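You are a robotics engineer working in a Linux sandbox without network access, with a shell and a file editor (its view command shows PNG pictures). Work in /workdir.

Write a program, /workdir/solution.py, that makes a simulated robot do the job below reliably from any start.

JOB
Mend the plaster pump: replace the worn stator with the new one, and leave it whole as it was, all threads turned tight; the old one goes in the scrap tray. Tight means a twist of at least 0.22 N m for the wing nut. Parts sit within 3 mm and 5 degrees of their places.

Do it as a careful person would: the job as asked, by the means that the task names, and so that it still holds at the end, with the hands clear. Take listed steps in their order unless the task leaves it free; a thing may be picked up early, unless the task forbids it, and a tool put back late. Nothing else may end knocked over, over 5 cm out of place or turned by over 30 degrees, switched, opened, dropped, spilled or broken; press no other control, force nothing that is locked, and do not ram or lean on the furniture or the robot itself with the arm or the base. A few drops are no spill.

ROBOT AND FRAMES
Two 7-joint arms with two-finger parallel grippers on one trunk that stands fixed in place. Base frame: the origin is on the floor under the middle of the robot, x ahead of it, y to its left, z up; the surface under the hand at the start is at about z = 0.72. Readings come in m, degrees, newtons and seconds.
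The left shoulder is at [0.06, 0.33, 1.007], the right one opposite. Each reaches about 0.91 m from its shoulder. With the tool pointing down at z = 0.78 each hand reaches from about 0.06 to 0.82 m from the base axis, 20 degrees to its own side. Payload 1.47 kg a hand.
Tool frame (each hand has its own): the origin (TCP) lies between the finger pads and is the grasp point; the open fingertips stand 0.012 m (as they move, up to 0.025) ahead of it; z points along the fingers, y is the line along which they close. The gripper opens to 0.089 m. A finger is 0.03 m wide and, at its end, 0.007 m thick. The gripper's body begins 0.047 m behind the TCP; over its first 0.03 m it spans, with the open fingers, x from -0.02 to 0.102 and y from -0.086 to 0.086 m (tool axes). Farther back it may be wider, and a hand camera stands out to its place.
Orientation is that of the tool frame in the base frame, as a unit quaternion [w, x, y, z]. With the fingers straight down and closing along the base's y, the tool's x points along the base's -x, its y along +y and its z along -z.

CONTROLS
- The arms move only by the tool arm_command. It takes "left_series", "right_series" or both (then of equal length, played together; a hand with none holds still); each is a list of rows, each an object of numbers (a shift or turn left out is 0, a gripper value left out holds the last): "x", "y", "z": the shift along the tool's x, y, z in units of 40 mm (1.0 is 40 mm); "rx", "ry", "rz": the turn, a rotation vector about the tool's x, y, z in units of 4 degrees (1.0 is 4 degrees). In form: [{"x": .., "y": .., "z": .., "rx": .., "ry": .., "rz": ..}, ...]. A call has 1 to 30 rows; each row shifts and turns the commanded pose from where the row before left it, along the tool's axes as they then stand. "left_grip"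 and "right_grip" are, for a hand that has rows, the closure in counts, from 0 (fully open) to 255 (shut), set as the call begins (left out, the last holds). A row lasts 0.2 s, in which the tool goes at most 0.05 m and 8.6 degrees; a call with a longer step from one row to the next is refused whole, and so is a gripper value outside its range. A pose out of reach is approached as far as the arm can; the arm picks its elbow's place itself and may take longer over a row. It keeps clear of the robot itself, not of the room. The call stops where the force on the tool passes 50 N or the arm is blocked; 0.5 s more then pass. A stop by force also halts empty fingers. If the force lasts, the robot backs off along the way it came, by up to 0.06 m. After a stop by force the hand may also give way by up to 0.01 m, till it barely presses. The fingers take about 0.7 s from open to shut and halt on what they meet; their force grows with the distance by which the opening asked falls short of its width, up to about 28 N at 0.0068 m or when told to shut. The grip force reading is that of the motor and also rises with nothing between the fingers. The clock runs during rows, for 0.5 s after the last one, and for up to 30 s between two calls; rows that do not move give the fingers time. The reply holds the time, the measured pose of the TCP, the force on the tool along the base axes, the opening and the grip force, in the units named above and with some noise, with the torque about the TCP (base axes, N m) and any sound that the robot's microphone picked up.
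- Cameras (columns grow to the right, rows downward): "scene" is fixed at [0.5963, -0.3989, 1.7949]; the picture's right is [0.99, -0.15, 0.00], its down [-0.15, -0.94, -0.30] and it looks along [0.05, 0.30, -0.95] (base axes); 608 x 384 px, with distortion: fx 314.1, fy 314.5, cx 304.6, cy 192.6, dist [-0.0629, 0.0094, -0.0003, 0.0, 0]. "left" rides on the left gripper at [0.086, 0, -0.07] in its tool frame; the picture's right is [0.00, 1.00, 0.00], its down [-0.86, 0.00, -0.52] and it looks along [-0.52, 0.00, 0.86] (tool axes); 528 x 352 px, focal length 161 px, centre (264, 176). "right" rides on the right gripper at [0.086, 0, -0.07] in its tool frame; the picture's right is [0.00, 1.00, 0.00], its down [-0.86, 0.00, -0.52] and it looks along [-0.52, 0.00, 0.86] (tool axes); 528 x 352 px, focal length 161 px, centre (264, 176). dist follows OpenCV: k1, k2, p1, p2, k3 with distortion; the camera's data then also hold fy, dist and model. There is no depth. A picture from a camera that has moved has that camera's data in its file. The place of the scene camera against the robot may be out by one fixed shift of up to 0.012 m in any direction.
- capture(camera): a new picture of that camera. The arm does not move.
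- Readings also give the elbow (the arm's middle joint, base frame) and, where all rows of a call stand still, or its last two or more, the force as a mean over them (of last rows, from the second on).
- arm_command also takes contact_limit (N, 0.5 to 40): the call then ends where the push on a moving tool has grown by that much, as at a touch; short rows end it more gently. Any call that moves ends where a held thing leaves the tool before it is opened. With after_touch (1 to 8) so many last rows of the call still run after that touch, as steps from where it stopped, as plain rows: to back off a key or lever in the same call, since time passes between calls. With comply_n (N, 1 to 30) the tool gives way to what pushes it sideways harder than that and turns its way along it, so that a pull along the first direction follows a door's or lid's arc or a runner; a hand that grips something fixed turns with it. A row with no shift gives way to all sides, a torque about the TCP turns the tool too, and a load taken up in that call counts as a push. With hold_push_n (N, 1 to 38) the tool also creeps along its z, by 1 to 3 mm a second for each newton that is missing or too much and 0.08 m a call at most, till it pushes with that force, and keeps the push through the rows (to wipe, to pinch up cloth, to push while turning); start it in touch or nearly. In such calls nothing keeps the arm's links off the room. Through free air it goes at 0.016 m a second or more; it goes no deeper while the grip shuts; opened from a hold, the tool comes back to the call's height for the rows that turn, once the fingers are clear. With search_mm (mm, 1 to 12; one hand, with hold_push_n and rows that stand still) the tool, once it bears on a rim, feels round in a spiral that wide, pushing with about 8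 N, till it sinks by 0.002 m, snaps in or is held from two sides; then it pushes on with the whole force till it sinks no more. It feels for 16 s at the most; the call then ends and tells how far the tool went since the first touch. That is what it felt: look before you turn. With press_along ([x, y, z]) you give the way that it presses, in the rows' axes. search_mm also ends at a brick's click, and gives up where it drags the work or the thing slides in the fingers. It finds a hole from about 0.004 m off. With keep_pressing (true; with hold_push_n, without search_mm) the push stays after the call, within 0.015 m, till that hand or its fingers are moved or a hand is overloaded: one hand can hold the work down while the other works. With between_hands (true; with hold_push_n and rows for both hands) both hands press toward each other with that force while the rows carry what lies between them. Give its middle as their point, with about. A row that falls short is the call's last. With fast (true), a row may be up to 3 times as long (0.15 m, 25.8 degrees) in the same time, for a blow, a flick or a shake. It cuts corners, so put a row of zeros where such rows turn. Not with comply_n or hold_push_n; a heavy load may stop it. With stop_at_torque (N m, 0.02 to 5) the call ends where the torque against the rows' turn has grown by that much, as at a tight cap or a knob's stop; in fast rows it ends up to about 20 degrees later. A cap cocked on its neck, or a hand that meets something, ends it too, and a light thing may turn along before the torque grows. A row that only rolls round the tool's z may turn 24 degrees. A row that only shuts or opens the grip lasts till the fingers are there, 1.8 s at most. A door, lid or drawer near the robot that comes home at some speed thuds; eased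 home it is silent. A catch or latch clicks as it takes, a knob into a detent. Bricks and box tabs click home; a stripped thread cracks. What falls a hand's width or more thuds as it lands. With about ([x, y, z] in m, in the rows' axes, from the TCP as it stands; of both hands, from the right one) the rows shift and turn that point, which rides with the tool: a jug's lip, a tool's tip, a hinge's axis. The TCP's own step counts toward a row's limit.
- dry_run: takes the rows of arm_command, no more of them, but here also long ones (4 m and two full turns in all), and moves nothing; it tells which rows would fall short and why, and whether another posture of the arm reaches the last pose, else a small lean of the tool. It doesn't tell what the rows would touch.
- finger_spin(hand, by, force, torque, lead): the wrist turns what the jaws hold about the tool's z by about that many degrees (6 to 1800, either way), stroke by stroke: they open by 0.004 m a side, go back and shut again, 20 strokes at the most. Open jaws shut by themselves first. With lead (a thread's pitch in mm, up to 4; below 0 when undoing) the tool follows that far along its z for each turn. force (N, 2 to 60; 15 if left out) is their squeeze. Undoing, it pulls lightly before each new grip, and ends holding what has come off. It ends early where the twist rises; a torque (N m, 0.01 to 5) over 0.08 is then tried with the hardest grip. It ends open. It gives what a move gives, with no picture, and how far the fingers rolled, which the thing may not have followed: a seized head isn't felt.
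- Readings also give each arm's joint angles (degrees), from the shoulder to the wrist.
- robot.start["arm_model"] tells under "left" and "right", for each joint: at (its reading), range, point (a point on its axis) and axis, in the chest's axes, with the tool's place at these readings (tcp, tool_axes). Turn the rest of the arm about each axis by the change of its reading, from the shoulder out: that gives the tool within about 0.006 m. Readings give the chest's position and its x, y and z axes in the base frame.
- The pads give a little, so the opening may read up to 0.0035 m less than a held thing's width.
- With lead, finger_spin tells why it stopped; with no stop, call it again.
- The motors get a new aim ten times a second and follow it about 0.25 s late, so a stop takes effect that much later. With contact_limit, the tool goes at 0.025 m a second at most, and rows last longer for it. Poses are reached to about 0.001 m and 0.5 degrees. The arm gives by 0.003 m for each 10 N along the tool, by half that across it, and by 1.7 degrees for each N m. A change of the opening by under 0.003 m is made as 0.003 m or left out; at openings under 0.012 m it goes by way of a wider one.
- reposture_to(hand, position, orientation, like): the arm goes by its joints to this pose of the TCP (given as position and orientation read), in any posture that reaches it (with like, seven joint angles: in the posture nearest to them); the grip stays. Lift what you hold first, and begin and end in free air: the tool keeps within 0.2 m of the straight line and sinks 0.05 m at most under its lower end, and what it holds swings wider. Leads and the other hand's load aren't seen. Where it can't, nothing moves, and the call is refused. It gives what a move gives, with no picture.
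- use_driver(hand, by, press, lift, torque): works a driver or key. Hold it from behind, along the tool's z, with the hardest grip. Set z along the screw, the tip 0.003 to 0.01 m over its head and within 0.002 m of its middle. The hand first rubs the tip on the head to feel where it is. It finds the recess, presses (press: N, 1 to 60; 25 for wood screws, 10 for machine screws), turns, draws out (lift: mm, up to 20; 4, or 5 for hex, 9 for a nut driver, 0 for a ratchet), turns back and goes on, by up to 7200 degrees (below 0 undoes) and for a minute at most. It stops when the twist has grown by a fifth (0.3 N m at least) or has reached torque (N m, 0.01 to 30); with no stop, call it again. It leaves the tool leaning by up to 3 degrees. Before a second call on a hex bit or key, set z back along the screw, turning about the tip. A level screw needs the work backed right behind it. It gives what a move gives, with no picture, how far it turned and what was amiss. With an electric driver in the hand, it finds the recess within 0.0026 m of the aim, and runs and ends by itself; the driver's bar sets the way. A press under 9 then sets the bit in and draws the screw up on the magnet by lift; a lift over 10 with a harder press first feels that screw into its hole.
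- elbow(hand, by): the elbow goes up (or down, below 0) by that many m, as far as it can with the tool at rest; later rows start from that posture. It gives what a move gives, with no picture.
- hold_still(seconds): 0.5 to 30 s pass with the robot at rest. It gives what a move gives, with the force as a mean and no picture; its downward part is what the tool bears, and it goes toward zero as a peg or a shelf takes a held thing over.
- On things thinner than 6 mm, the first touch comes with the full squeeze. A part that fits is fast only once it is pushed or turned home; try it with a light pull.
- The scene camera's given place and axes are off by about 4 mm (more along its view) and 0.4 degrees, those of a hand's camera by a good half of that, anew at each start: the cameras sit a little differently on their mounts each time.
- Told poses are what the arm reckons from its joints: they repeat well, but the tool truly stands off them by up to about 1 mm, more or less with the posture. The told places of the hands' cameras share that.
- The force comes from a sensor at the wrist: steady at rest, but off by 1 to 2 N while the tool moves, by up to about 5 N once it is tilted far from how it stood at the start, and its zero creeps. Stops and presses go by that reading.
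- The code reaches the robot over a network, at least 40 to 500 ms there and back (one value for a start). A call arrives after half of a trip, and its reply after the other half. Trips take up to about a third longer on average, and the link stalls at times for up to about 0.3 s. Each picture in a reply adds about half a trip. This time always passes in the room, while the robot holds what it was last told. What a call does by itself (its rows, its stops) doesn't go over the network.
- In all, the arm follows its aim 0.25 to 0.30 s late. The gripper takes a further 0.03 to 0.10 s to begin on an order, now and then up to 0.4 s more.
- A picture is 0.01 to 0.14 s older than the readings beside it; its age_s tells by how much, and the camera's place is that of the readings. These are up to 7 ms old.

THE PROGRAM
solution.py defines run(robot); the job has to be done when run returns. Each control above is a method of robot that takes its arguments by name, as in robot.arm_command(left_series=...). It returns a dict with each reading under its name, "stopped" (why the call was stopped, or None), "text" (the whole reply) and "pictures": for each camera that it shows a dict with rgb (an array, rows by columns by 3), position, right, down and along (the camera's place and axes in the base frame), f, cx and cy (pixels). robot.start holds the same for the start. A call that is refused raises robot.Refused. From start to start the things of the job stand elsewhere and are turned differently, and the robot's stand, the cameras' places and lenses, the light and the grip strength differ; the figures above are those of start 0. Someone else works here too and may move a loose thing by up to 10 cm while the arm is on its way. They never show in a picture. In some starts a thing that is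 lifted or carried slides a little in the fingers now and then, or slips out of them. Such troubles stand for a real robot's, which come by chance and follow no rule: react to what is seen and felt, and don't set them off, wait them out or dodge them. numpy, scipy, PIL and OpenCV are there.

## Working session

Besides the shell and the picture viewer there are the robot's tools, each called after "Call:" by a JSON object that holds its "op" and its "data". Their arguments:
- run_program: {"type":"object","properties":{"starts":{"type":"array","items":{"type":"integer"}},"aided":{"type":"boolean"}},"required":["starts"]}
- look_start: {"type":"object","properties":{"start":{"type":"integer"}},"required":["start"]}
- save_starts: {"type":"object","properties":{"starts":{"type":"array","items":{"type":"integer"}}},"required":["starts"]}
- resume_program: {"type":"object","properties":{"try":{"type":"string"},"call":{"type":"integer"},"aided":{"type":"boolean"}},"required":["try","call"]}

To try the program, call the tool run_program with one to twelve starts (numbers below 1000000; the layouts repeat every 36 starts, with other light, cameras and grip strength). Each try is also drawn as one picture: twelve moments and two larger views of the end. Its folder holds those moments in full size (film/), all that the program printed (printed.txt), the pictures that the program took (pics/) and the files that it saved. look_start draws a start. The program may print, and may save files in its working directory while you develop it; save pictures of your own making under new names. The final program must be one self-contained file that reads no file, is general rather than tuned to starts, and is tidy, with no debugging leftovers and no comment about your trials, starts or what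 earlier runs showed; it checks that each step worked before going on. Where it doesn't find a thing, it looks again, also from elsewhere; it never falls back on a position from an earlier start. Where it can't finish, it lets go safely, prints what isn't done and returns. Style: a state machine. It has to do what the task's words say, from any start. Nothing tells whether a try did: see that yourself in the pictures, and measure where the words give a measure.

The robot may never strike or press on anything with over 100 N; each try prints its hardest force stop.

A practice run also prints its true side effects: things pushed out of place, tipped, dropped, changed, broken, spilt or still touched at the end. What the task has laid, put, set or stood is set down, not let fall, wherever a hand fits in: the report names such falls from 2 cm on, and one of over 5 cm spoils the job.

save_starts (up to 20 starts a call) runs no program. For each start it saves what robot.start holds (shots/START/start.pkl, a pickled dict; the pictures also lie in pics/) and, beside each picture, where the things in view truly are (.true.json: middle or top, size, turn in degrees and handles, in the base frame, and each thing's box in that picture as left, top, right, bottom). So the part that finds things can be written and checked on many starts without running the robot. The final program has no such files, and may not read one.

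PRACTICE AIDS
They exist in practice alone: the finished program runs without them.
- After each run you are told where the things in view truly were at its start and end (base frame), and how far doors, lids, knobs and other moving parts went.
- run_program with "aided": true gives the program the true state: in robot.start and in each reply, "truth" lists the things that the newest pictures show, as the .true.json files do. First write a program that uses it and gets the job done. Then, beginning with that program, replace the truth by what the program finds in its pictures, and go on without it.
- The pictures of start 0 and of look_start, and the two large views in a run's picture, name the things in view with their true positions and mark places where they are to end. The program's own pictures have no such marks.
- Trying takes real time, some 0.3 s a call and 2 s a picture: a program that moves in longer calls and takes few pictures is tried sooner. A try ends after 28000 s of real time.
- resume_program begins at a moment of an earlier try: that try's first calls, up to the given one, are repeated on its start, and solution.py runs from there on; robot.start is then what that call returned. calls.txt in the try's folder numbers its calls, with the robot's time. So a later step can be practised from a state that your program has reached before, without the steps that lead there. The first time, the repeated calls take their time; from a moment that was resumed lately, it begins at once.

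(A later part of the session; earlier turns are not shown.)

View /tmp/a.png

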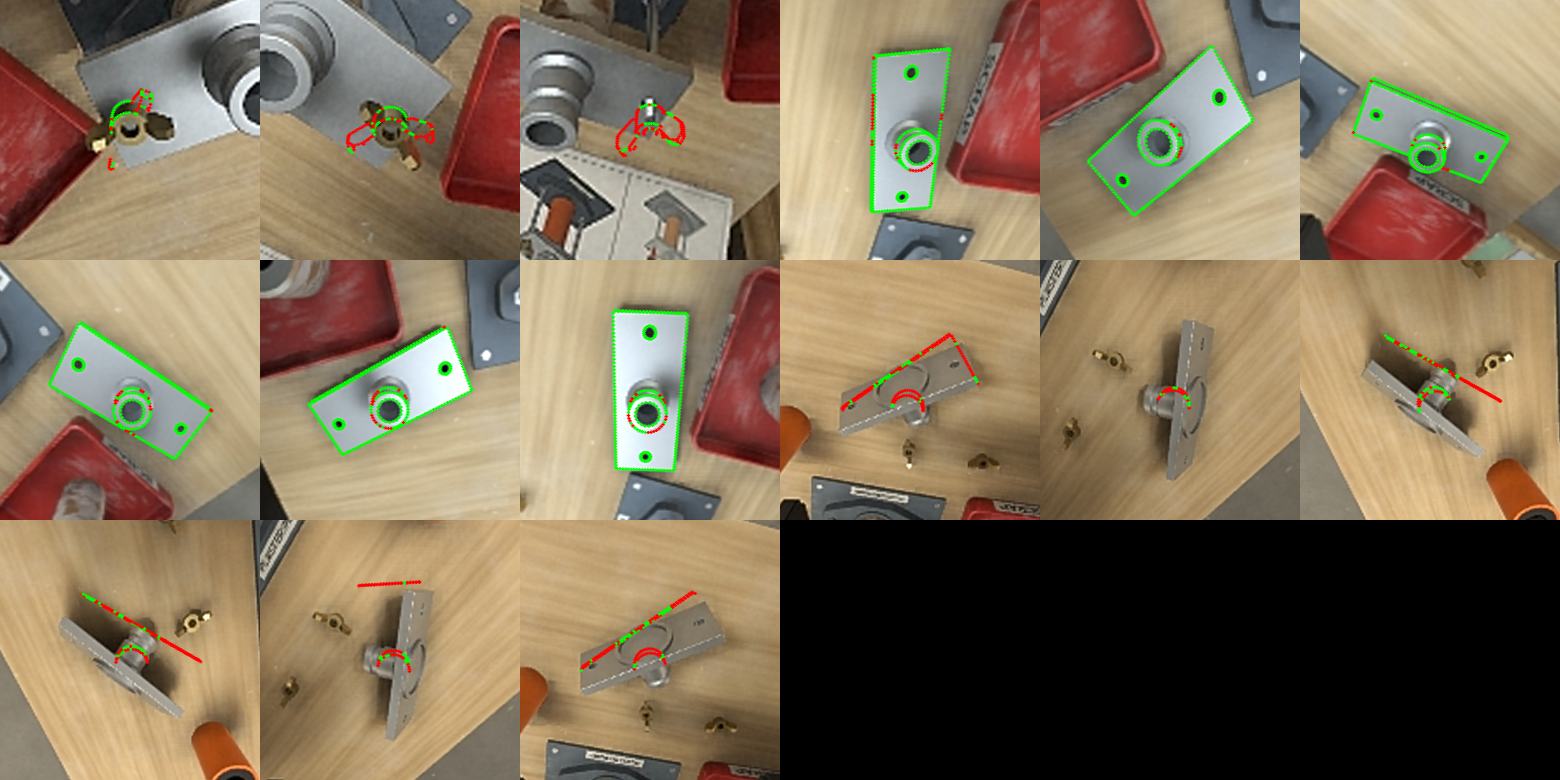

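```bash
cd /workdir && wc -l src/*.py && cat src/a_base.py src/b_view.py src/c_shape.py
```

```text
  125 src/a_base.py
  129 src/b_view.py
  246 src/c_shape.py
  242 src/d_find.py
  218 src/e_arm.py
   54 src/f_room.py
  157 src/g_parts.py
  339 src/h_site.py
  326 src/i_job.py
 1836 total
"""Mend the plaster pump: swap the worn stator for the new one and close the pump again."""
import contextlib
import copy
import functools
import itertools
import math
from collections import namedtuple

import cv2
import numpy as np
from scipy import ndimage
from scipy.spatial.transform import Rotation

# ---------------------------------------------------------------- sizes (m)

BENCH = 0.72                    # height of the bench top
ROD_X = 0.058                   # tie rods, from the pump's middle
ROD_TOP = BENCH + 0.149
STATOR_R, STATOR_H = 0.025, 0.100
STATOR_SEAT = BENCH + 0.026     # underside of a fitted stator
FLANGE_SEAT = BENCH + 0.122     # underside of the fitted flange's ring
PLATE_TOP, SPOUT_TOP = 0.014, 0.054     # above the flange's underside
PLATE_WIDTH = 0.0616
NUT_SEAT = FLANGE_SEAT + PLATE_TOP
WING_THICKNESS = 0.0044
PITCH = 0.00125                 # of the rods' thread
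THREAD = 6 * 360                # degrees from a nut's seat to the end of the thread
TRAY_FLOOR = BENCH + 0.004

UP = np.array([0.0, 0.0, 1.0])


# ---------------------------------------------------------------- geometry

def turn(axis, degrees):
    """Rotation matrix about a coordinate axis ('x', 'y' or 'z')."""
    return Rotation.from_euler(axis, degrees, degrees=True).as_matrix()


def from_rotvec(vector):
    return cv2.Rodrigues(np.asarray(vector, float))[0]


def levelling(direction):
    """The least turn that brings a direction to the vertical."""
    axis = np.cross(direction, UP) + (1e-9, 0, 0)
    return from_rotvec(axis / np.linalg.norm(axis) * math.acos(np.clip(direction[2], -1, 1)))


def wrap(degrees, period=360.0):
    return (degrees + period / 2) % period - period / 2


def bearing(vector):
    return math.degrees(math.atan2(vector[1], vector[0]))


def unit(vectors):
    return vectors / (np.linalg.norm(vectors, axis=-1, keepdims=True) + 1e-12)


def dot(a, b):
    return (a * b).sum(-1)


def at_height(point, z):
    return np.array([point[0], point[1], z])


def apart(a, b):
    """Horizontal distance."""
    return math.hypot(a[0] - b[0], a[1] - b[1])


class Pose:
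    """A place and an orientation."""

    def __init__(self, p, R=None):
        self.p = np.array(p, float)
        self.R = np.eye(3) if R is None else np.array(R, float)

    @classmethod
    def upright(cls, point, z, yaw=0.0):
        return cls(at_height(point, z), turn('z', yaw))

    def __call__(self, points):
        return np.asarray(points) @ self.R.T + self.p

    def __mul__(self, other):
        return Pose(self(other.p), self.R @ other.R)

    def inverse(self):
        return Pose(-self.R.T @ self.p, self.R.T)

    def shifted(self, shift):
        return Pose(self.p + shift, self.R)

    def lifted(self, height):
        return self.shifted(UP * height)

    def turned(self, point, axis, degrees):
        """Turned about an axis through a point."""
        R = from_rotvec(np.asarray(axis) * math.radians(degrees))
        return Pose(R @ (self.p - point) + point, R @ self.R)

    @property
    def yaw(self):
        return bearing(self.R[:, 0])

    @property
    def lean(self):
        """Angle between its z and the vertical, either way up."""
        return math.degrees(math.acos(min(1.0, abs(self.R[2, 2]))))


def angle_between(a, b):
    """The turn, in degrees, from one pose to another."""
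    return math.degrees(math.acos(np.clip((np.trace(a.R.T @ b.R) - 1) / 2, -1, 1)))


def tool_pose(point, heading, pitch=0.0):
    """Fingers down, the camera toward `heading`; with pitch the fingers swing that way too."""
    return Pose(point, turn('z', heading) @ turn('x', 180) @ turn('y', pitch))


# ---------------------------------------------------------------- pictures

HAND_CAMERA = Pose([0.086, 0.0, -0.07], np.array([[0, 1, 0], [-0.857, 0, -0.516], [-0.516, 0, 0.857]]).T)


def fingertip(opening):
    """How far the fingertips stand ahead of the TCP."""
    return float(np.interp(opening, [0.03, 0.05, 0.062, 0.089], [0.0246, 0.0226, 0.0204, 0.012]))


class View:
    """A picture with its camera, its colour classes and its edges."""

    def __init__(self, picture, opening=None, mount=None):
        self.rgb = np.asarray(picture['rgb'], np.float32)
        self.size = np.array(self.rgb.shape[1::-1])
        self.focal = np.array([picture['f'], picture.get('fy') or picture['f']], float)
        self.centre = np.array([picture['cx'], picture['cy']], float) - 0.5
        self.dist = picture.get('dist')
        self.told = Pose(picture['position'], np.array([picture[k] for k in ('right', 'down', 'along')], float).T)
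        self.remount(np.zeros(6) if mount is None else mount)
        self.usable = np.ones(self.rgb.shape[:2], np.uint8)
        if opening is not None:
            self._mask_gripper(opening)
        self._classify()
        self._tensors = {}

    def remount(self, mount):
        """Correct the told camera place by a shift and a turn in the camera's own axes."""
        self.camera = self.told * Pose(mount[:3], from_rotvec(mount[3:]))

    def _pixels(self, local):
        depth = np.maximum(local[..., 2:], 1e-3)
        xy = local[..., :2] / depth
        if self.dist is not None:
            k1, k2, p1, p2, k3 = self.dist[:5]
            x, y = xy[..., 0], xy[..., 1]
            r2 = np.minimum(x * x + y * y, 3.0)
            radial = 1 + r2 * (k1 + r2 * (k2 + r2 * k3))
            xy = np.stack([x * radial + 2 * p1 * x * y + p2 * (r2 + 2 * x * x),
                           y * radial + 2 * p2 * x * y + p1 * (r2 + 2 * y * y)], -1)
        return xy * self.focal + self.centre

    def project(self, points):
        return self._pixels((np.asarray(points) - self.camera.p) @ self.camera.R)

    def on_plane(self, pixels, z):
        """Where the rays through these pixels meet the level plane at height z."""
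        pixels = np.asarray(pixels, float).reshape(-1, 2)
        xy = (pixels - self.centre) / self.focal
        if self.dist is not None:
            xy = cv2.undistortPoints(xy[:, None], np.eye(3), np.asarray(self.dist, float))[:, 0]
        rays = np.c_[xy, np.ones(len(xy))] @ self.camera.R.T
        return self.camera.p + rays * ((z - self.camera.p[2]) / np.minimum(rays[:, 2:], -1e-3))

    def read(self, image, pixels):
        """The image's values at the nearest pixels."""
        index = np.clip(np.rint(pixels), 0, self.size - 1).astype(np.intp)
        return image[index[..., 1], index[..., 0]]

    def sees(self, pixels):
        inside = np.all((pixels >= 2) & (pixels <= self.size - 3), axis=-1)
        return inside & (self.read(self.usable, pixels) > 0)

    def _mask_gripper(self, opening):
        half, tip = opening / 2, fingertip(opening) + 0.005
        for side in (-1, 1):
            corners = [(x, side * y, z) for x in (-0.02, 0.021)
                       for y, z in ((half - 0.004, tip), (half + 0.012, tip), (half - 0.004, -0.045),
                                    (half + 0.05, -0.025), (half + 0.06, -0.045))]
            outline = self._pixels(HAND_CAMERA.inverse()(corners)).astype(np.int32)
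            cv2.fillConvexPoly(self.usable, cv2.convexHull(outline), 0)
        self.usable[int(self.centre[1] + 0.66 * self.focal[1]):] = 0

    def mask(self, prisms, margin=3):
        """A copy of the view that is blind where these prisms stand."""
        hidden = np.zeros_like(self.usable)
        for prism in prisms:
            pixels = np.clip(self.project(prism.corners), -2000, 2000)
            cv2.fillConvexPoly(hidden, cv2.convexHull(np.rint(pixels).astype(np.int32)), 1)
        view = copy.copy(self)
        view.usable = self.usable & (1 - cv2.dilate(hidden, np.ones((2 * margin + 1,) * 2, np.uint8)))
        return view

    def _classify(self):
        """Colour classes, judged against the wood of the bench so that a colour cast drops out."""
        logs = np.log(cv2.GaussianBlur(self.rgb, (0, 0), 0.7) + 6)
        features = np.dstack([logs[..., 0] - logs[..., 1], logs[..., 1] - logs[..., 2], logs[..., 1]])
        grid = np.stack(np.meshgrid(np.arange(0.3, 1.0, 0.01), np.arange(-0.7, 0.7, 0.01), BENCH), -1)
        pixels = self.project(grid.reshape(-1, 3))
        found = self.read(features, pixels[self.sees(pixels)])
        found = found[(abs(found[:, 0] - 0.21) < 0.19) & (abs(found[:, 1] - 0.38) < 0.2) & (found[:, 2] > 4.3)]
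        wood = np.median(found, axis=0) if len(found) > 30 else np.array([0.19, 0.34, 5.1])
        redder, yellower, lighter = np.moveaxis(features - wood, -1, 0)
        warmer = redder + yellower
        self.wood = (warmer > -0.17) & (abs(redder) < 0.13) & (yellower < 0.17) & (lighter > -1.6)
        self.grey = warmer < -0.22
        self.slate = (warmer < -0.4) & (lighter < -0.15)
        self.black = (warmer < -0.1) & (lighter < -0.45) | (warmer < 0.25) & (lighter < -0.85) | (lighter < -1.7)
        self.dull = self.grey | self.black
        self.orange = (redder > 0.2) & (yellower > 0.12)
        self.red = (redder > 0.3) & (yellower < 0.1)
        self.drab = ~(self.orange | self.red)
        self.warm = (abs(redder - 0.02) < 0.17) & (yellower > 0.0) & ((lighter < -0.2) | (yellower > 0.1))
        self.glint = (lighter > 0.15) & (warmer > -0.6)

    def speck(self):
        """Small things: what differs from most of what lies within a few centimetres of it."""
        window = 2 * int(np.clip(0.025 * self.focal[0] / (self.camera.p[2] - BENCH), 3, 40)) + 1
        around = cv2.medianBlur(self.rgb.astype(np.uint8), window)
        change = np.log((cv2.GaussianBlur(self.rgb, (0, 0), 0.5) + 12) / (around + 12.0))
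        return np.maximum(abs(change).max(-1), 1.5 * np.ptp(change, axis=-1)) > 0.2

    @property
    def brass(self):
        return self.speck & (self.warm | self.glint)

    def tensor(self, blur):
        """Structure tensor (xx, xy, yy) of the colours' relative change per pixel."""
        if blur not in self._tensors:
            logs = np.log(cv2.GaussianBlur(self.rgb, (0, 0), 0.6) + 12)
            dx, dy = cv2.Sobel(logs, -1, 1, 0) / 8, cv2.Sobel(logs, -1, 0, 1) / 8
            tensor = np.dstack([(dx * dx).sum(-1), (dx * dy).sum(-1), (dy * dy).sum(-1)])
            tensor /= (tensor[..., 0] + tensor[..., 2] + 0.09 ** 2)[..., None]
            self._tensors[blur] = cv2.GaussianBlur(tensor, (0, 0), blur)
        return self._tensors[blur]


# ---------------------------------------------------------------- shapes

def circle(radius, x=0.0, corners=20):
    angles = np.arange(corners) * 2 * np.pi / corners
    return np.c_[x + radius * np.cos(angles), radius * np.sin(angles)]


def rectangle(length, width):
    return np.array([(1, 1), (-1, 1), (-1, -1), (1, -1)]) * (length / 2, width / 2)


class Prism:
    """A convex outline drawn out from `low` to `high`; `faint` ones hide things but show no edges."""

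    def __init__(self, outline, low, high, pose=None, faint=False):
        pose = pose or Pose((0, 0, 0))
        self.outline, self.low, self.high, self.pose, self.faint = outline, low, high, pose, faint
        count = len(outline)
        bottom, top = (pose(np.c_[outline, np.full(count, z)]) for z in (low, high))
        along = np.roll(bottom, -1, 0) - bottom
        up = pose.R[:, 2]
        sides = np.cross(along, up)
        sides /= np.linalg.norm(sides, axis=1, keepdims=True)
        self.corners = np.r_[bottom, top]
        self.top = self.corners[:, 2].max()
        self.normals = np.r_[sides, [up, -up]]
        self.offsets = np.r_[(sides * bottom).sum(1), up @ top[0], -up @ bottom[0]]
        rounded = count > 8
        self.lines = []     # (from, to, the two faces' normals, shows only as an outline)
        for i in range(count):
            j = (i + 1) % count
            self.lines += [(top[i], top[j], up, sides[i], False), (bottom[i], bottom[j], -up, sides[i], False),
                           (bottom[j], top[j], sides[i], sides[j], rounded)]

    def placed(self, pose):
        return Prism(self.outline, self.low, self.high, pose * self.pose, self.faint)

    @property
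    def column(self):
        """All from its top down to the bench, and stout enough not to pass between the points of the hand."""
        plan = self.corners[:, :2]
        plan = np.r_[plan, plan.mean(0) + circle(0.012, corners=8)].astype(np.float32)
        return Prism(cv2.approxPolyDP(cv2.convexHull(plan), 0.0005, True)[:, 0].astype(float), BENCH, self.top)

    @property
    def is_ledge(self):
        """Whether something could come to rest on top of it."""
        return self.pose.lean < 1 and np.ptp(self.outline, axis=0).min() > 0.031

    def covers(self, points):
        """Which of these level places (x, y) lie on its top."""
        return self.distance(np.insert(points, 2, self.top, axis=-1)) < 0.004

    def blocks(self, points, eye):
        """Which of the lines from these points to the eye run through the prism."""
        start = points @ self.normals.T - self.offsets + 0.0002
        rate = (eye - points) @ self.normals.T
        with np.errstate(divide='ignore', invalid='ignore'):
            cut = -start / rate
        enter = np.where(rate < 0, cut, 0).max(1)
        leave = np.where(rate >= 0, cut, 1).min(1)
        return enter < leave

    def distance(self, points):
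        """Roughly how far points lie outside (below 0: inside)."""
        return (points @ self.normals.T - self.offsets).max(-1)


class Shape:
    """Prisms, and rings (radius, x, z, facing) drawn on their level faces, as sampled edges."""

    def __init__(self, prisms, rings=(), spacing=0.003):
        self.prisms, self.rings = prisms, list(rings)
        lines = [line for prism in prisms if not prism.faint for line in prism.lines]
        for radius, x, z, facing in rings:
            ring = np.c_[circle(radius, x), np.full(20, z)]
            lines += [(a, b, UP * facing, UP * facing, False) for a, b in zip(ring, np.roll(ring, -1, 0))]
        samples = []
        for a, b, first, second, outline_only in lines:
            length = np.linalg.norm(b - a)
            count = max(1, round(length / spacing))
            samples += [np.r_[a + (b - a) * (k + 0.5) / count, (b - a) / length, first, second, outline_only]
                        for k in range(count)]
        samples = np.array(samples)
        self.points, self.tangents, self.first, self.second = np.split(samples[:, :12], 4, axis=1)
        self.outline_only = samples[:, 12] > 0
        self.corners = np.concatenate([prism.corners for prism in prisms])
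        self.middle = (self.corners.max(0) + self.corners.min(0)) / 2
        self.body = np.concatenate([points[::max(1, len(points) // 60)] for points in (self.corners, self.points)])

    def placed(self, pose):
        return [prism.placed(pose) for prism in self.prisms]

    def resting(self, rotation):
        """Its pose, so turned, on the plane z = 0 with its middle over the origin."""
        return Pose(-at_height(rotation @ self.middle, (self.corners @ rotation[2]).min()), rotation)

    def lowest(self, pose):
        return pose(self.corners)[:, 2].min()

    def edges(self, pose, view, hiders=()):
        """The edge samples that the view should show: their indices, pixels and image normals."""
        eye = pose.inverse()(view.camera.p)
        sight = eye - self.points
        first, second = (sight * self.first).sum(1) > 0, (sight * self.second).sum(1) > 0
        index = np.flatnonzero((first ^ second) | (first & second & ~self.outline_only))
        for prism in self.prisms:
            index = index[~prism.blocks(self.points[index], eye)]
        for prism in hiders:
            index = index[~prism.blocks(pose(self.points[index]), view.camera.p)]
        pixels = view.project(pose(self.points[index]))
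        along = view.project(pose(self.points[index] + 0.001 * self.tangents[index])) - pixels
        length = np.linalg.norm(along, axis=1, keepdims=True)
        keep = view.sees(pixels) & (length[:, 0] > 0.35 * np.median(length) if len(index) else False)
        return index[keep], pixels[keep], (along[keep] / length[keep])[:, ::-1] * (1, -1)


WING = np.array([(0.005, 0.003), (0.011, 0.003), (0.0195, 0.012), (0.0195, 0.019), (0.0165, 0.023),
                 (0.012, 0.0215), (0.005, 0.012)])
NUT = Shape([Prism(circle(0.0084), 0, 0.013)]
            + [Prism(WING, -WING_THICKNESS / 2, WING_THICKNESS / 2, Pose((0, 0, 0), turn('z', yaw) @ turn('x', 90)))
               for yaw in (0, 180)],
            rings=[(0.004, 0, 0.013, 1), (0.004, 0, 0, -1)], spacing=0.0015)
FLANGE = Shape([Prism(rectangle(0.146, PLATE_WIDTH), 0.0045, PLATE_TOP),
                Prism(circle(0.020), PLATE_TOP, PLATE_TOP + 0.003, faint=True),
                Prism(circle(0.015), PLATE_TOP, SPOUT_TOP - 0.016, faint=True),
                Prism(circle(0.016), SPOUT_TOP - 0.016, SPOUT_TOP),
                Prism(circle(0.029), 0, 0.0045, faint=True)],
               rings=[(0.0103, 0, SPOUT_TOP, 1), (0.027, 0, 0, -1)]
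               + [(0.0052, x, z, facing) for x in (-ROD_X, ROD_X) for z, facing in ((PLATE_TOP, 1), (0.0045, -1))])
STATOR = Shape([Prism(circle(STATOR_R, corners=24), 0, STATOR_H)],
               rings=[(radius, 0, z, facing) for radius in (0.0218, 0.0118) for z, facing in ((STATOR_H, 1), (0, -1))])
TRAY = Shape([Prism(rectangle(0.004, 0.16) + (x, 0), 0, 0.035) for x in (-0.073, 0.073)]
             + [Prism(rectangle(0.15, 0.004) + (0, y), 0, 0.035) for y in (-0.078, 0.078)]
             + [Prism(rectangle(0.15, 0.16), 0, TRAY_FLOOR - BENCH, faint=True)])
FRAME = Shape([Prism(rectangle(0.19, 0.11), 0, 0.008),
               Prism(rectangle(0.14, 0.05), 0.008, 0.026, faint=True),
               Prism(circle(0.011), 0.026, 0.115, faint=True)]
              + [Prism(circle(0.004, x, 10), 0.026, ROD_TOP - BENCH, faint=True) for x in (-ROD_X, ROD_X)])
PUMP = Shape(FRAME.prisms + FLANGE.placed(Pose(UP * (FLANGE_SEAT - BENCH)))
             + [Prism(circle(STATOR_R), 0.026, 0.122, faint=True)]
             + [Prism(rectangle(0.041, 0.017), 0, 0.023, Pose((x, 0, NUT_SEAT - BENCH)), faint=True)
                for x in (-ROD_X, ROD_X)],
             rings=[(0.0103, 0, FLANGE_SEAT - BENCH + SPOUT_TOP, 1)])


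# ---------------------------------------------------------------- fitting shapes to pictures

LEVEL = (0, 1, 5)               # a pose's freedoms: shifts along and turns about x, y, z
FREE = (0, 1, 2, 3, 4, 5)


def edge_response(view, pixels, normals, blur):
    """From -1 to 1: how well the picture's edges at these pixels run across the normals."""
    xx, xy, yy = np.moveaxis(view.read(view.tensor(blur), pixels), -1, 0)
    nx, ny = normals[..., 0], normals[..., 1]
    return ((xx - yy) * (nx * nx - ny * ny) + 4 * xy * nx * ny) * view.sees(pixels)


def sweep(shape, poses, views, reach, step, hiders=(), blur=1.5, axes=np.eye(3)):
    """Slide each pose about along the first two axes; returns each one's best (score, pose), best first."""
    line = np.arange(-round(reach / step), round(reach / step) + 1) * step
    shifts = np.array([(x, y, 0.0) for x in line for y in line]) @ axes.T
    results = []
    for pose in poses:
        total, count = np.zeros(len(shifts)), 1
        for view in views:
            index, _, normals = shape.edges(pose, view, hiders)
            thin = slice(None, None, max(1, len(index) // 90))
            points = pose(shape.points[index[thin]])
            total += edge_response(view, view.project(points + shifts[:, None]), normals[thin], blur).sum(1)
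            count += len(points)
        best = int(np.argmax(total))
        results.append((total[best] / max(count, 40), pose.shifted(shifts[best])))
    return sorted(results, key=lambda result: -result[0])


def find_edges(view, pixels, normals, reach):
    """Offsets along the normals to the nearest strong edges, and their contrasts."""
    steps = np.arange(-reach - 1, reach + 1.01, 0.25)
    tangents = normals[:, ::-1] * (1, -1)
    profile = 0
    for aside in (-0.7, 0.0, 0.7):
        spots = (pixels + aside * tangents)[:, None] + steps[:, None] * normals[:, None]
        profile = profile + cv2.remap(view.rgb, spots.astype(np.float32), None, cv2.INTER_LINEAR) / 3
    slope = np.linalg.norm(ndimage.gaussian_filter1d(profile, 2.0, axis=1, order=1), axis=-1) * 4
    slope /= profile.mean((1, 2))[:, None] + 15
    inner = slope[:, 1:-1]
    peak = (inner >= slope[:, :-2]) & (inner > slope[:, 2:]) & (abs(steps[1:-1]) <= reach)
    merit = np.where(peak, np.minimum(inner, 0.5) * np.exp(-0.5 * (steps[1:-1] / reach) ** 2), 0)
    rows, best = np.arange(len(pixels)), merit.argmax(1) + 1
    before, at, after = (slope[rows, best + k] for k in (-1, 0, 1))
    fine = np.clip(0.5 * (before - after) / np.minimum(before - 2 * at + after, -1e-9), -1, 1)
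    return steps[best] + 0.25 * fine, np.where(merit.max(1) > 0, at, 0)


def nudged(pose, change, axes):
    return Pose(pose.p + axes @ change[:3], from_rotvec(axes @ change[3:]) @ pose.R)


def refine(shape, pose, views, freedoms=LEVEL, hiders=(), mount=None, reaches=(3, 2.5, 2, 1.5), axes=np.eye(3)):
    """Pull the shape's edges onto the pictures' edges; returns the pose and the share that lie on one.

    With `mount` (changed in place) the hand camera's seat on the gripper is fitted along with it."""
    count = len(freedoms) + (0 if mount is None else 6)
    matched = 0.0
    for reach in reaches:
        normal, gradient = np.eye(count) * 1e3, np.zeros(count)
        normal[:len(freedoms), :len(freedoms)] *= np.diag([30 if k < 3 else 0.03 for k in freedoms])
        hits = []
        for view in views:
            index, pixels, normals = shape.edges(pose, view, hiders)
            if len(index) < 5:
                continue
            offsets, contrast = find_edges(view, pixels, normals, reach)
            slack = max(1.0, 0.0009 * view.focal[0] / np.linalg.norm(view.camera.p - pose.p))
            hits.append((contrast > 0.06) & (abs(offsets) < slack))
            weights = np.minimum(contrast / 0.2, 1) ** 2 / (1 + (offsets / (0.35 * reach)) ** 2)
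            points = shape.points[index]
            moved = [view.project(nudged(pose, 1e-5 * np.eye(6)[k], axes)(points)) for k in freedoms]
            if mount is not None:
                for change in 1e-5 * np.eye(6):
                    view.remount(mount + change)
                    moved.append(view.project(pose(points)))
                view.remount(mount)
            jacobian = ((np.array(moved) - pixels) * normals).sum(-1).T / 1e-5
            normal += jacobian.T @ (jacobian * weights[:, None])
            gradient += jacobian.T @ (weights * offsets)
        if not hits:
            return pose, 0.0
        if mount is not None:
            prior = 4.0 / np.array([0.003] * 3 + [0.005] * 3) ** 2
            normal[-6:, -6:] += np.diag(prior)
            gradient[-6:] -= prior * mount
        step = np.linalg.solve(normal, gradient)
        change = np.zeros(6)
        change[list(freedoms)] = step[:len(freedoms)]
        pose = nudged(pose, change, axes)
        if mount is not None:
            mount += step[-6:]
            for view in views:
                view.remount(mount)
        matched = float(np.concatenate(hits).mean())
    return pose, matched
```

```bash
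cd /workdir && cat src/d_find.py
```

```text
# ---------------------------------------------------------------- finding things

class Grid:
    """A square of level cells about a point, for laying pictures over each other."""

    def __init__(self, centre, reach, cell=0.004):
        self.cell = cell
        line = np.arange(-round(reach / cell), round(reach / cell) + 1) * cell
        self.xy = np.stack(np.meshgrid(centre[0] + line, centre[1] + line, indexing='ij'), -1)

    def layers(self, views, colour, z):
        """For each view, which cells at height z show this colour class, and which it sees at all."""
        points = np.dstack([self.xy, np.full(self.xy.shape[:2], z)])
        pixels = [view.project(points) for view in views]
        seen = np.array([view.sees(p) for view, p in zip(views, pixels)])
        return np.array([view.read(getattr(view, colour), p) for view, p in zip(views, pixels)]) & seen, seen

    def share(self, views, colour, z):
        shows, seen = self.layers(views, colour, z)
        return (shows.sum(0) / (seen.sum(0) + 0.2)).astype(np.float32)

    def mean(self, image, outline, hole=None, yaw=0.0):
        """The image's mean within an outline (less a hole) set down on each cell."""
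        half = int(np.linalg.norm(outline, axis=1).max() / self.cell) + 1
        kernel = np.zeros((2 * half + 1,) * 2, np.float32)
        for polygon, value in ((outline, 1), (hole, 0)):
            if polygon is not None:
                cells = polygon @ turn('z', yaw)[:2, :2].T / self.cell + half
                cv2.fillConvexPoly(kernel, np.rint(cells[:, ::-1]).astype(np.int32), value)
        return cv2.filter2D(image, -1, kernel / kernel.sum(), borderType=cv2.BORDER_CONSTANT)

    def peaks(self, score, count, floor, spacing):
        """Up to `count` (score, cell index) of the best places that lie apart."""
        score, found = score.copy(), []
        while len(found) < count and score.max() > floor:
            index = np.unravel_index(score.argmax(), score.shape)
            found.append((float(score[index]), index))
            score[np.linalg.norm(self.xy - self.xy[index], axis=-1) < spacing] = -np.inf
        return found

    def index(self, points):
        cells = np.rint((np.asarray(points)[..., :2] - self.xy[0, 0]) / self.cell).astype(int)
        cells = np.clip(cells, 0, len(self.xy) - 1)
        return cells[..., 0], cells[..., 1]


def pump_candidates(views):
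    """Rough poses of the pump, likeliest first: a grey plate over a slate one, with bench all round."""
    grid = Grid((0.6, 0.0), 0.75, 0.006)
    base, plate = rectangle(0.19, 0.11), rectangle(0.146, PLATE_WIDTH)
    low = grid.share(views, 'grey', BENCH + 0.008) + grid.share(views, 'slate', BENCH + 0.008)
    high = grid.share(views, 'grey', NUT_SEAT)
    bare = grid.layers(views, 'wood', BENCH)[0].any(0).astype(np.float32)
    yaws = np.arange(-90, 90, 7.5)
    scores = np.array([(grid.mean(low, base, yaw=yaw) + grid.mean(high, plate, yaw=yaw))
                       * grid.mean(bare, rectangle(0.25, 0.17), base, yaw) ** 2 for yaw in yaws])
    scores *= abs(grid.xy[..., 0] - 0.6) < 0.35
    return [Pose.upright(grid.xy[index], BENCH, yaws[scores[:, index[0], index[1]].argmax()])
            for _, index in grid.peaks(scores.max(0), 3, 0.4, 0.1)]


def fit_pump(views, guess, mount):
    """The pump's pose from hand pictures at several headings, or None; fits the camera's seat too."""
    poses = [Pose.upright(guess.p, BENCH, guess.yaw + change) for change in range(-24, 25, 3)]
    pose = sweep(PUMP, poses, views, 0.036, 0.004, blur=2.0)[0][1]
    pose, matched = refine(PUMP, pose, views, mount=mount, reaches=(7, 6, 5, 4, 3, 2.5, 2, 1.5, 1.5))
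    return pose if matched > 0.7 else None


def find_tray(views, near, reach):
    """The red tray's pose, or None; part of it may be out of sight."""
    grid = Grid(near, reach + 0.12)
    red, seen = grid.layers(views, 'red', BENCH + 0.025)
    votes = ((2.0 * red - seen).sum(0) / (seen.sum(0) + 0.2)).astype(np.float32)
    outline, yaws = rectangle(0.15, 0.16), np.arange(0, 180, 6)
    inside = np.array([grid.mean(votes, outline, yaw=yaw) for yaw in yaws])
    scores = inside - 0.7 * np.array([grid.mean(votes, outline * 1.3, outline, yaw) for yaw in yaws])
    scores[inside < 0.3] = 0
    for _, index in grid.peaks(scores.max(0), 1, 0.5, 0.1):
        rough = Pose.upright(grid.xy[index], BENCH, yaws[scores[:, index[0], index[1]].argmax()])
        return refine(TRAY, rough, views, reaches=(5, 4, 3, 2))[0]
    return None


def patches(colour, outline, heights, normal=None):
    """Points on a face (or, without a normal, on a round wall) that should show this colour."""
    points = np.array([(x, y, z) for x, y in outline for z in heights])
    normals = points * (1, 1, 0) if normal is None else np.tile(normal, (len(points), 1))
    return colour, points, normals / np.linalg.norm(normals, axis=1, keepdims=True)


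def towering(prisms, level):
    return [prism for prism in prisms if prism.top > level + 0.012]


def tilts(axis, *angles, period=360):
    """Ways to lie: each a turn from upright, and the yaw after which it looks the same again."""
    return [(turn(axis, angle), period) for angle in angles]


class Kind:
    """What a loose part looks like, the ways it rests on a level, and ways it may lean on other things."""

    SWEEP = 0.04, 0.004, 2.5        # reach, step and blur of the first, rough fit
    TRIES = 2                       # rough fits that are followed up

    def __init__(self, shape, colours, girth, paint, least, rests, leans=()):
        self.shape, self.colours, self.girth, self.paint, self.least = shape, colours, girth, paint, least
        self.rests, self.leans = list(rests), list(leans)

    def painted(self, pose, views, hiders):
        """The smallest share, over its colours, of the visible patches that show that colour."""
        shares = [1.0]
        for colour, points, normals in self.paint:
            hits = []
            for view in views:
                eye = pose.inverse()(view.camera.p)
                sight = eye - points
                facing = (sight * normals).sum(1) / np.linalg.norm(sight, axis=1)
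                keep = (facing > 0.35) & (normals @ pose.R[2] > -0.2) & view.sees(view.project(pose(points)))
                for prism in self.shape.prisms:
                    keep &= ~prism.blocks(points, eye)
                for prism in hiders:
                    keep &= ~prism.blocks(pose(points), view.camera.p)
                hits += list(view.read(getattr(view, colour), view.project(pose(points[keep]))))
            if len(hits) > 3:
                shares.append(np.mean(hits))
        return min(shares)

    def settle(self, poses, views, reach, hiders, freedoms=LEVEL, axes=np.eye(3), blur=1.5, trust=0.0):
        """The best (quality, pose) near these poses, or None if none is good enough."""
        step = min(0.0016 * blur, self.girth / 6)
        fits = []
        for _, pose in sweep(self.shape, poses, views, reach, step, hiders, blur, axes)[:3]:
            pose, matched = refine(self.shape, pose, views, freedoms, hiders, axes=axes,
                                   reaches=np.arange(2 * blur, 1.4, -0.5))
            score = sweep(self.shape, [pose], views, 0, step, hiders, blur=0.7)[0][0]
            painted = max(trust, self.painted(pose, views, hiders)) if matched > 0.6 and score > self.least else 0
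            if painted > 0.6:
                fits.append((matched ** 2 * score * painted, pose))
        return max(fits, key=lambda fit: fit[0], default=None)

    def confirm(self, views, expected, hiders=()):
        """The part's exact pose if it lies about as expected, else None; right on the spot, its edges will do."""
        poses = [expected.turned(expected(self.shape.middle), UP, yaw) for yaw in (0, -8, 8)]
        fits = self.settle(poses, views, 0.012, hiders), self.settle([expected], views, 0, hiders, trust=1.0)
        return max(filter(None, fits), key=lambda fit: fit[0], default=(0, None))[1]

    def held(self, view, tool, expected):
        """The part's pose between the fingers, where it can slide and swing but not much else."""
        axes = tool.R[:, [2, 0, 1]]
        poses = [expected.turned(tool.p, axes[:, 2], swing) for swing in range(-30, 31, 5)]
        fit = self.settle(poses, [view], 0.024, (), (0, 1, 2, 5), axes, 2.5)
        return fit and fit[1]

    def spots(self, views, earlier, grid, level, hiders, odds=1.0):
        """(Evidence, place) where the part's colours show on a level, and did not in the earlier views."""
        def shows(views):
            views = [view.mask(towering(hiders, level), 1) for view in views]
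            return sum(weight * grid.share(views, colour, height) for colour, weight in self.colours.items())

        height = level + min(self.shape.middle[2], 0.025)
        fresh = np.maximum(shows(views) - shows(earlier), 0) if earlier else shows(views)
        evidence = (0.4 * grid.mean(fresh, circle(self.girth)) + grid.mean(fresh, circle(2 * self.girth))
                    - 0.8 * grid.mean(fresh, circle(4.5 * self.girth), circle(3 * self.girth))) * odds
        return [(weight, at_height(grid.xy[index], level))
                for weight, index in grid.peaks(evidence, 6, 0.04, 2 * self.girth)]

    def grid(self, centre, reach):
        return Grid(centre, reach, min(0.004, self.girth / 4))

    def fits(self, views, spot, ways, hiders):
        """(Quality, pose) for each way of lying that fits the pictures at a spot and leaves other things room."""
        fits, (reach, step, blur) = [], self.SWEEP
        for rotation, period in ways:
            poses = [Pose.upright(spot, spot[2], yaw) * self.shape.resting(rotation) for yaw in range(0, period, 12)]
            rough = []
            for _, pose in sweep(self.shape, poses, views, reach, step, hiders, blur):
                if len(rough) < self.TRIES and all(angle_between(pose, other) > 20 for other in rough):
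                    rough.append(pose)
            fits += [self.settle([pose], views, 0, hiders, FREE, blur=blur) for pose in rough]
            fits.append(self.settle([pose.turned(pose(self.shape.middle), UP, yaw) for pose in rough
                                     for yaw in (-6, -3, 0, 3, 6)], views, 3 * step, hiders, FREE))
        return [fit for fit in fits if fit and self.shape.lowest(fit[1]) > BENCH - 0.005
                and all(prism.distance(fit[1](self.shape.corners)).min() > -0.004 for prism in hiders)]

    def bedded(self, pose, degrees):
        """The pose, put exactly into the nearest of the part's rests if that is within so many degrees."""
        up = max((pose.R @ up for up in self.ups(pose)), key=lambda up: up[2])
        if up[2] < math.cos(math.radians(degrees)):
            return pose
        level = self.shape.lowest(pose)
        spot = at_height(pose(self.shape.middle), level if level > BENCH + 0.003 else BENCH)
        return Pose(spot) * self.shape.resting(levelling(up) @ pose.R)

    def ups(self, pose):
        """The part's directions that are up in its rests; it looks the same after half a turn about its z."""
        return [rotation[2] * (sign, sign, 1) for rotation, _ in self.rests for sign in (1, -1)]


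class SmallKind(Kind):
    """A part too small and shiny to be told by patches of paint."""

    SWEEP = 0.012, 0.0015, 1.5
    TRIES = 4

    def painted(self, pose, views, hiders):
        """By how much its colours show more within its outline than round about."""
        prisms, contrasts = self.shape.placed(pose), []
        for view in views:
            shows = sum(weight * getattr(view, colour) for colour, weight in self.colours.items())
            view = view.mask(towering(hiders, pose.p[2]), 1)
            clear = [view.mask(prisms, margin).usable > 0 for margin in (0, 2, 8)]
            inside, around = (view.usable > 0) & ~clear[0], clear[1] & ~clear[2]
            if inside.sum() > 20 and around.sum() > 40:
                contrasts.append(shows[inside].mean() - 1.5 * shows[around].mean())
        return 2 * sum(contrasts) / (len(contrasts) + 0.3)


class RoundKind(Kind):
    """A part that stands on either end and lies on any side."""

    def ups(self, pose):
        side = pose.R[2] * (1, 1, 0) + (1e-9, 0, 0)
        return [UP, -UP, side / np.linalg.norm(side)]


STATOR_WAYS = tilts('y', 0, period=1) + tilts('y', 90, period=180), tilts('y', 20, 40, 58, 74)
STATOR_ENDS = [patches('dull', circle(0.016, corners=8), [STATOR_H], UP),
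               patches('dull', circle(0.016, corners=8), [0], -UP)]
STATOR_WALL = circle(STATOR_R, corners=12), (0.02, 0.05, 0.08)
NEW_STATOR = RoundKind(STATOR, {'orange': 1.0, 'black': 0.4}, 0.022, STATOR_ENDS + [patches('orange', *STATOR_WALL)],
                       0.5, *STATOR_WAYS)
WORN_STATOR = RoundKind(STATOR, {'dull': 1.0}, 0.022, STATOR_ENDS + [patches('drab', *STATOR_WALL)], 0.4, *STATOR_WAYS)
OUTLET_FLANGE = Kind(FLANGE, {'grey': 1.0}, 0.028,
                     [patches('grey', np.r_[rectangle(0.13, 0.045), rectangle(0.07, 0.045)], [PLATE_TOP], UP)], 0.38,
                     tilts('x', 0, 180, period=180) + tilts('x', 111), tilts('x', 20, 130) + tilts('y', 15, 35, 150))
WING_NUT = SmallKind(NUT, {'brass': 1.0, 'speck': 0.3}, 0.009, [], 0.18,
                     tilts('x', 0, 180, period=180) + tilts('x', 120)
                     + [(turn('x', 90) @ turn('z', roll), 360) for roll in (-16, 0, 16)], tilts('x', 45))
```

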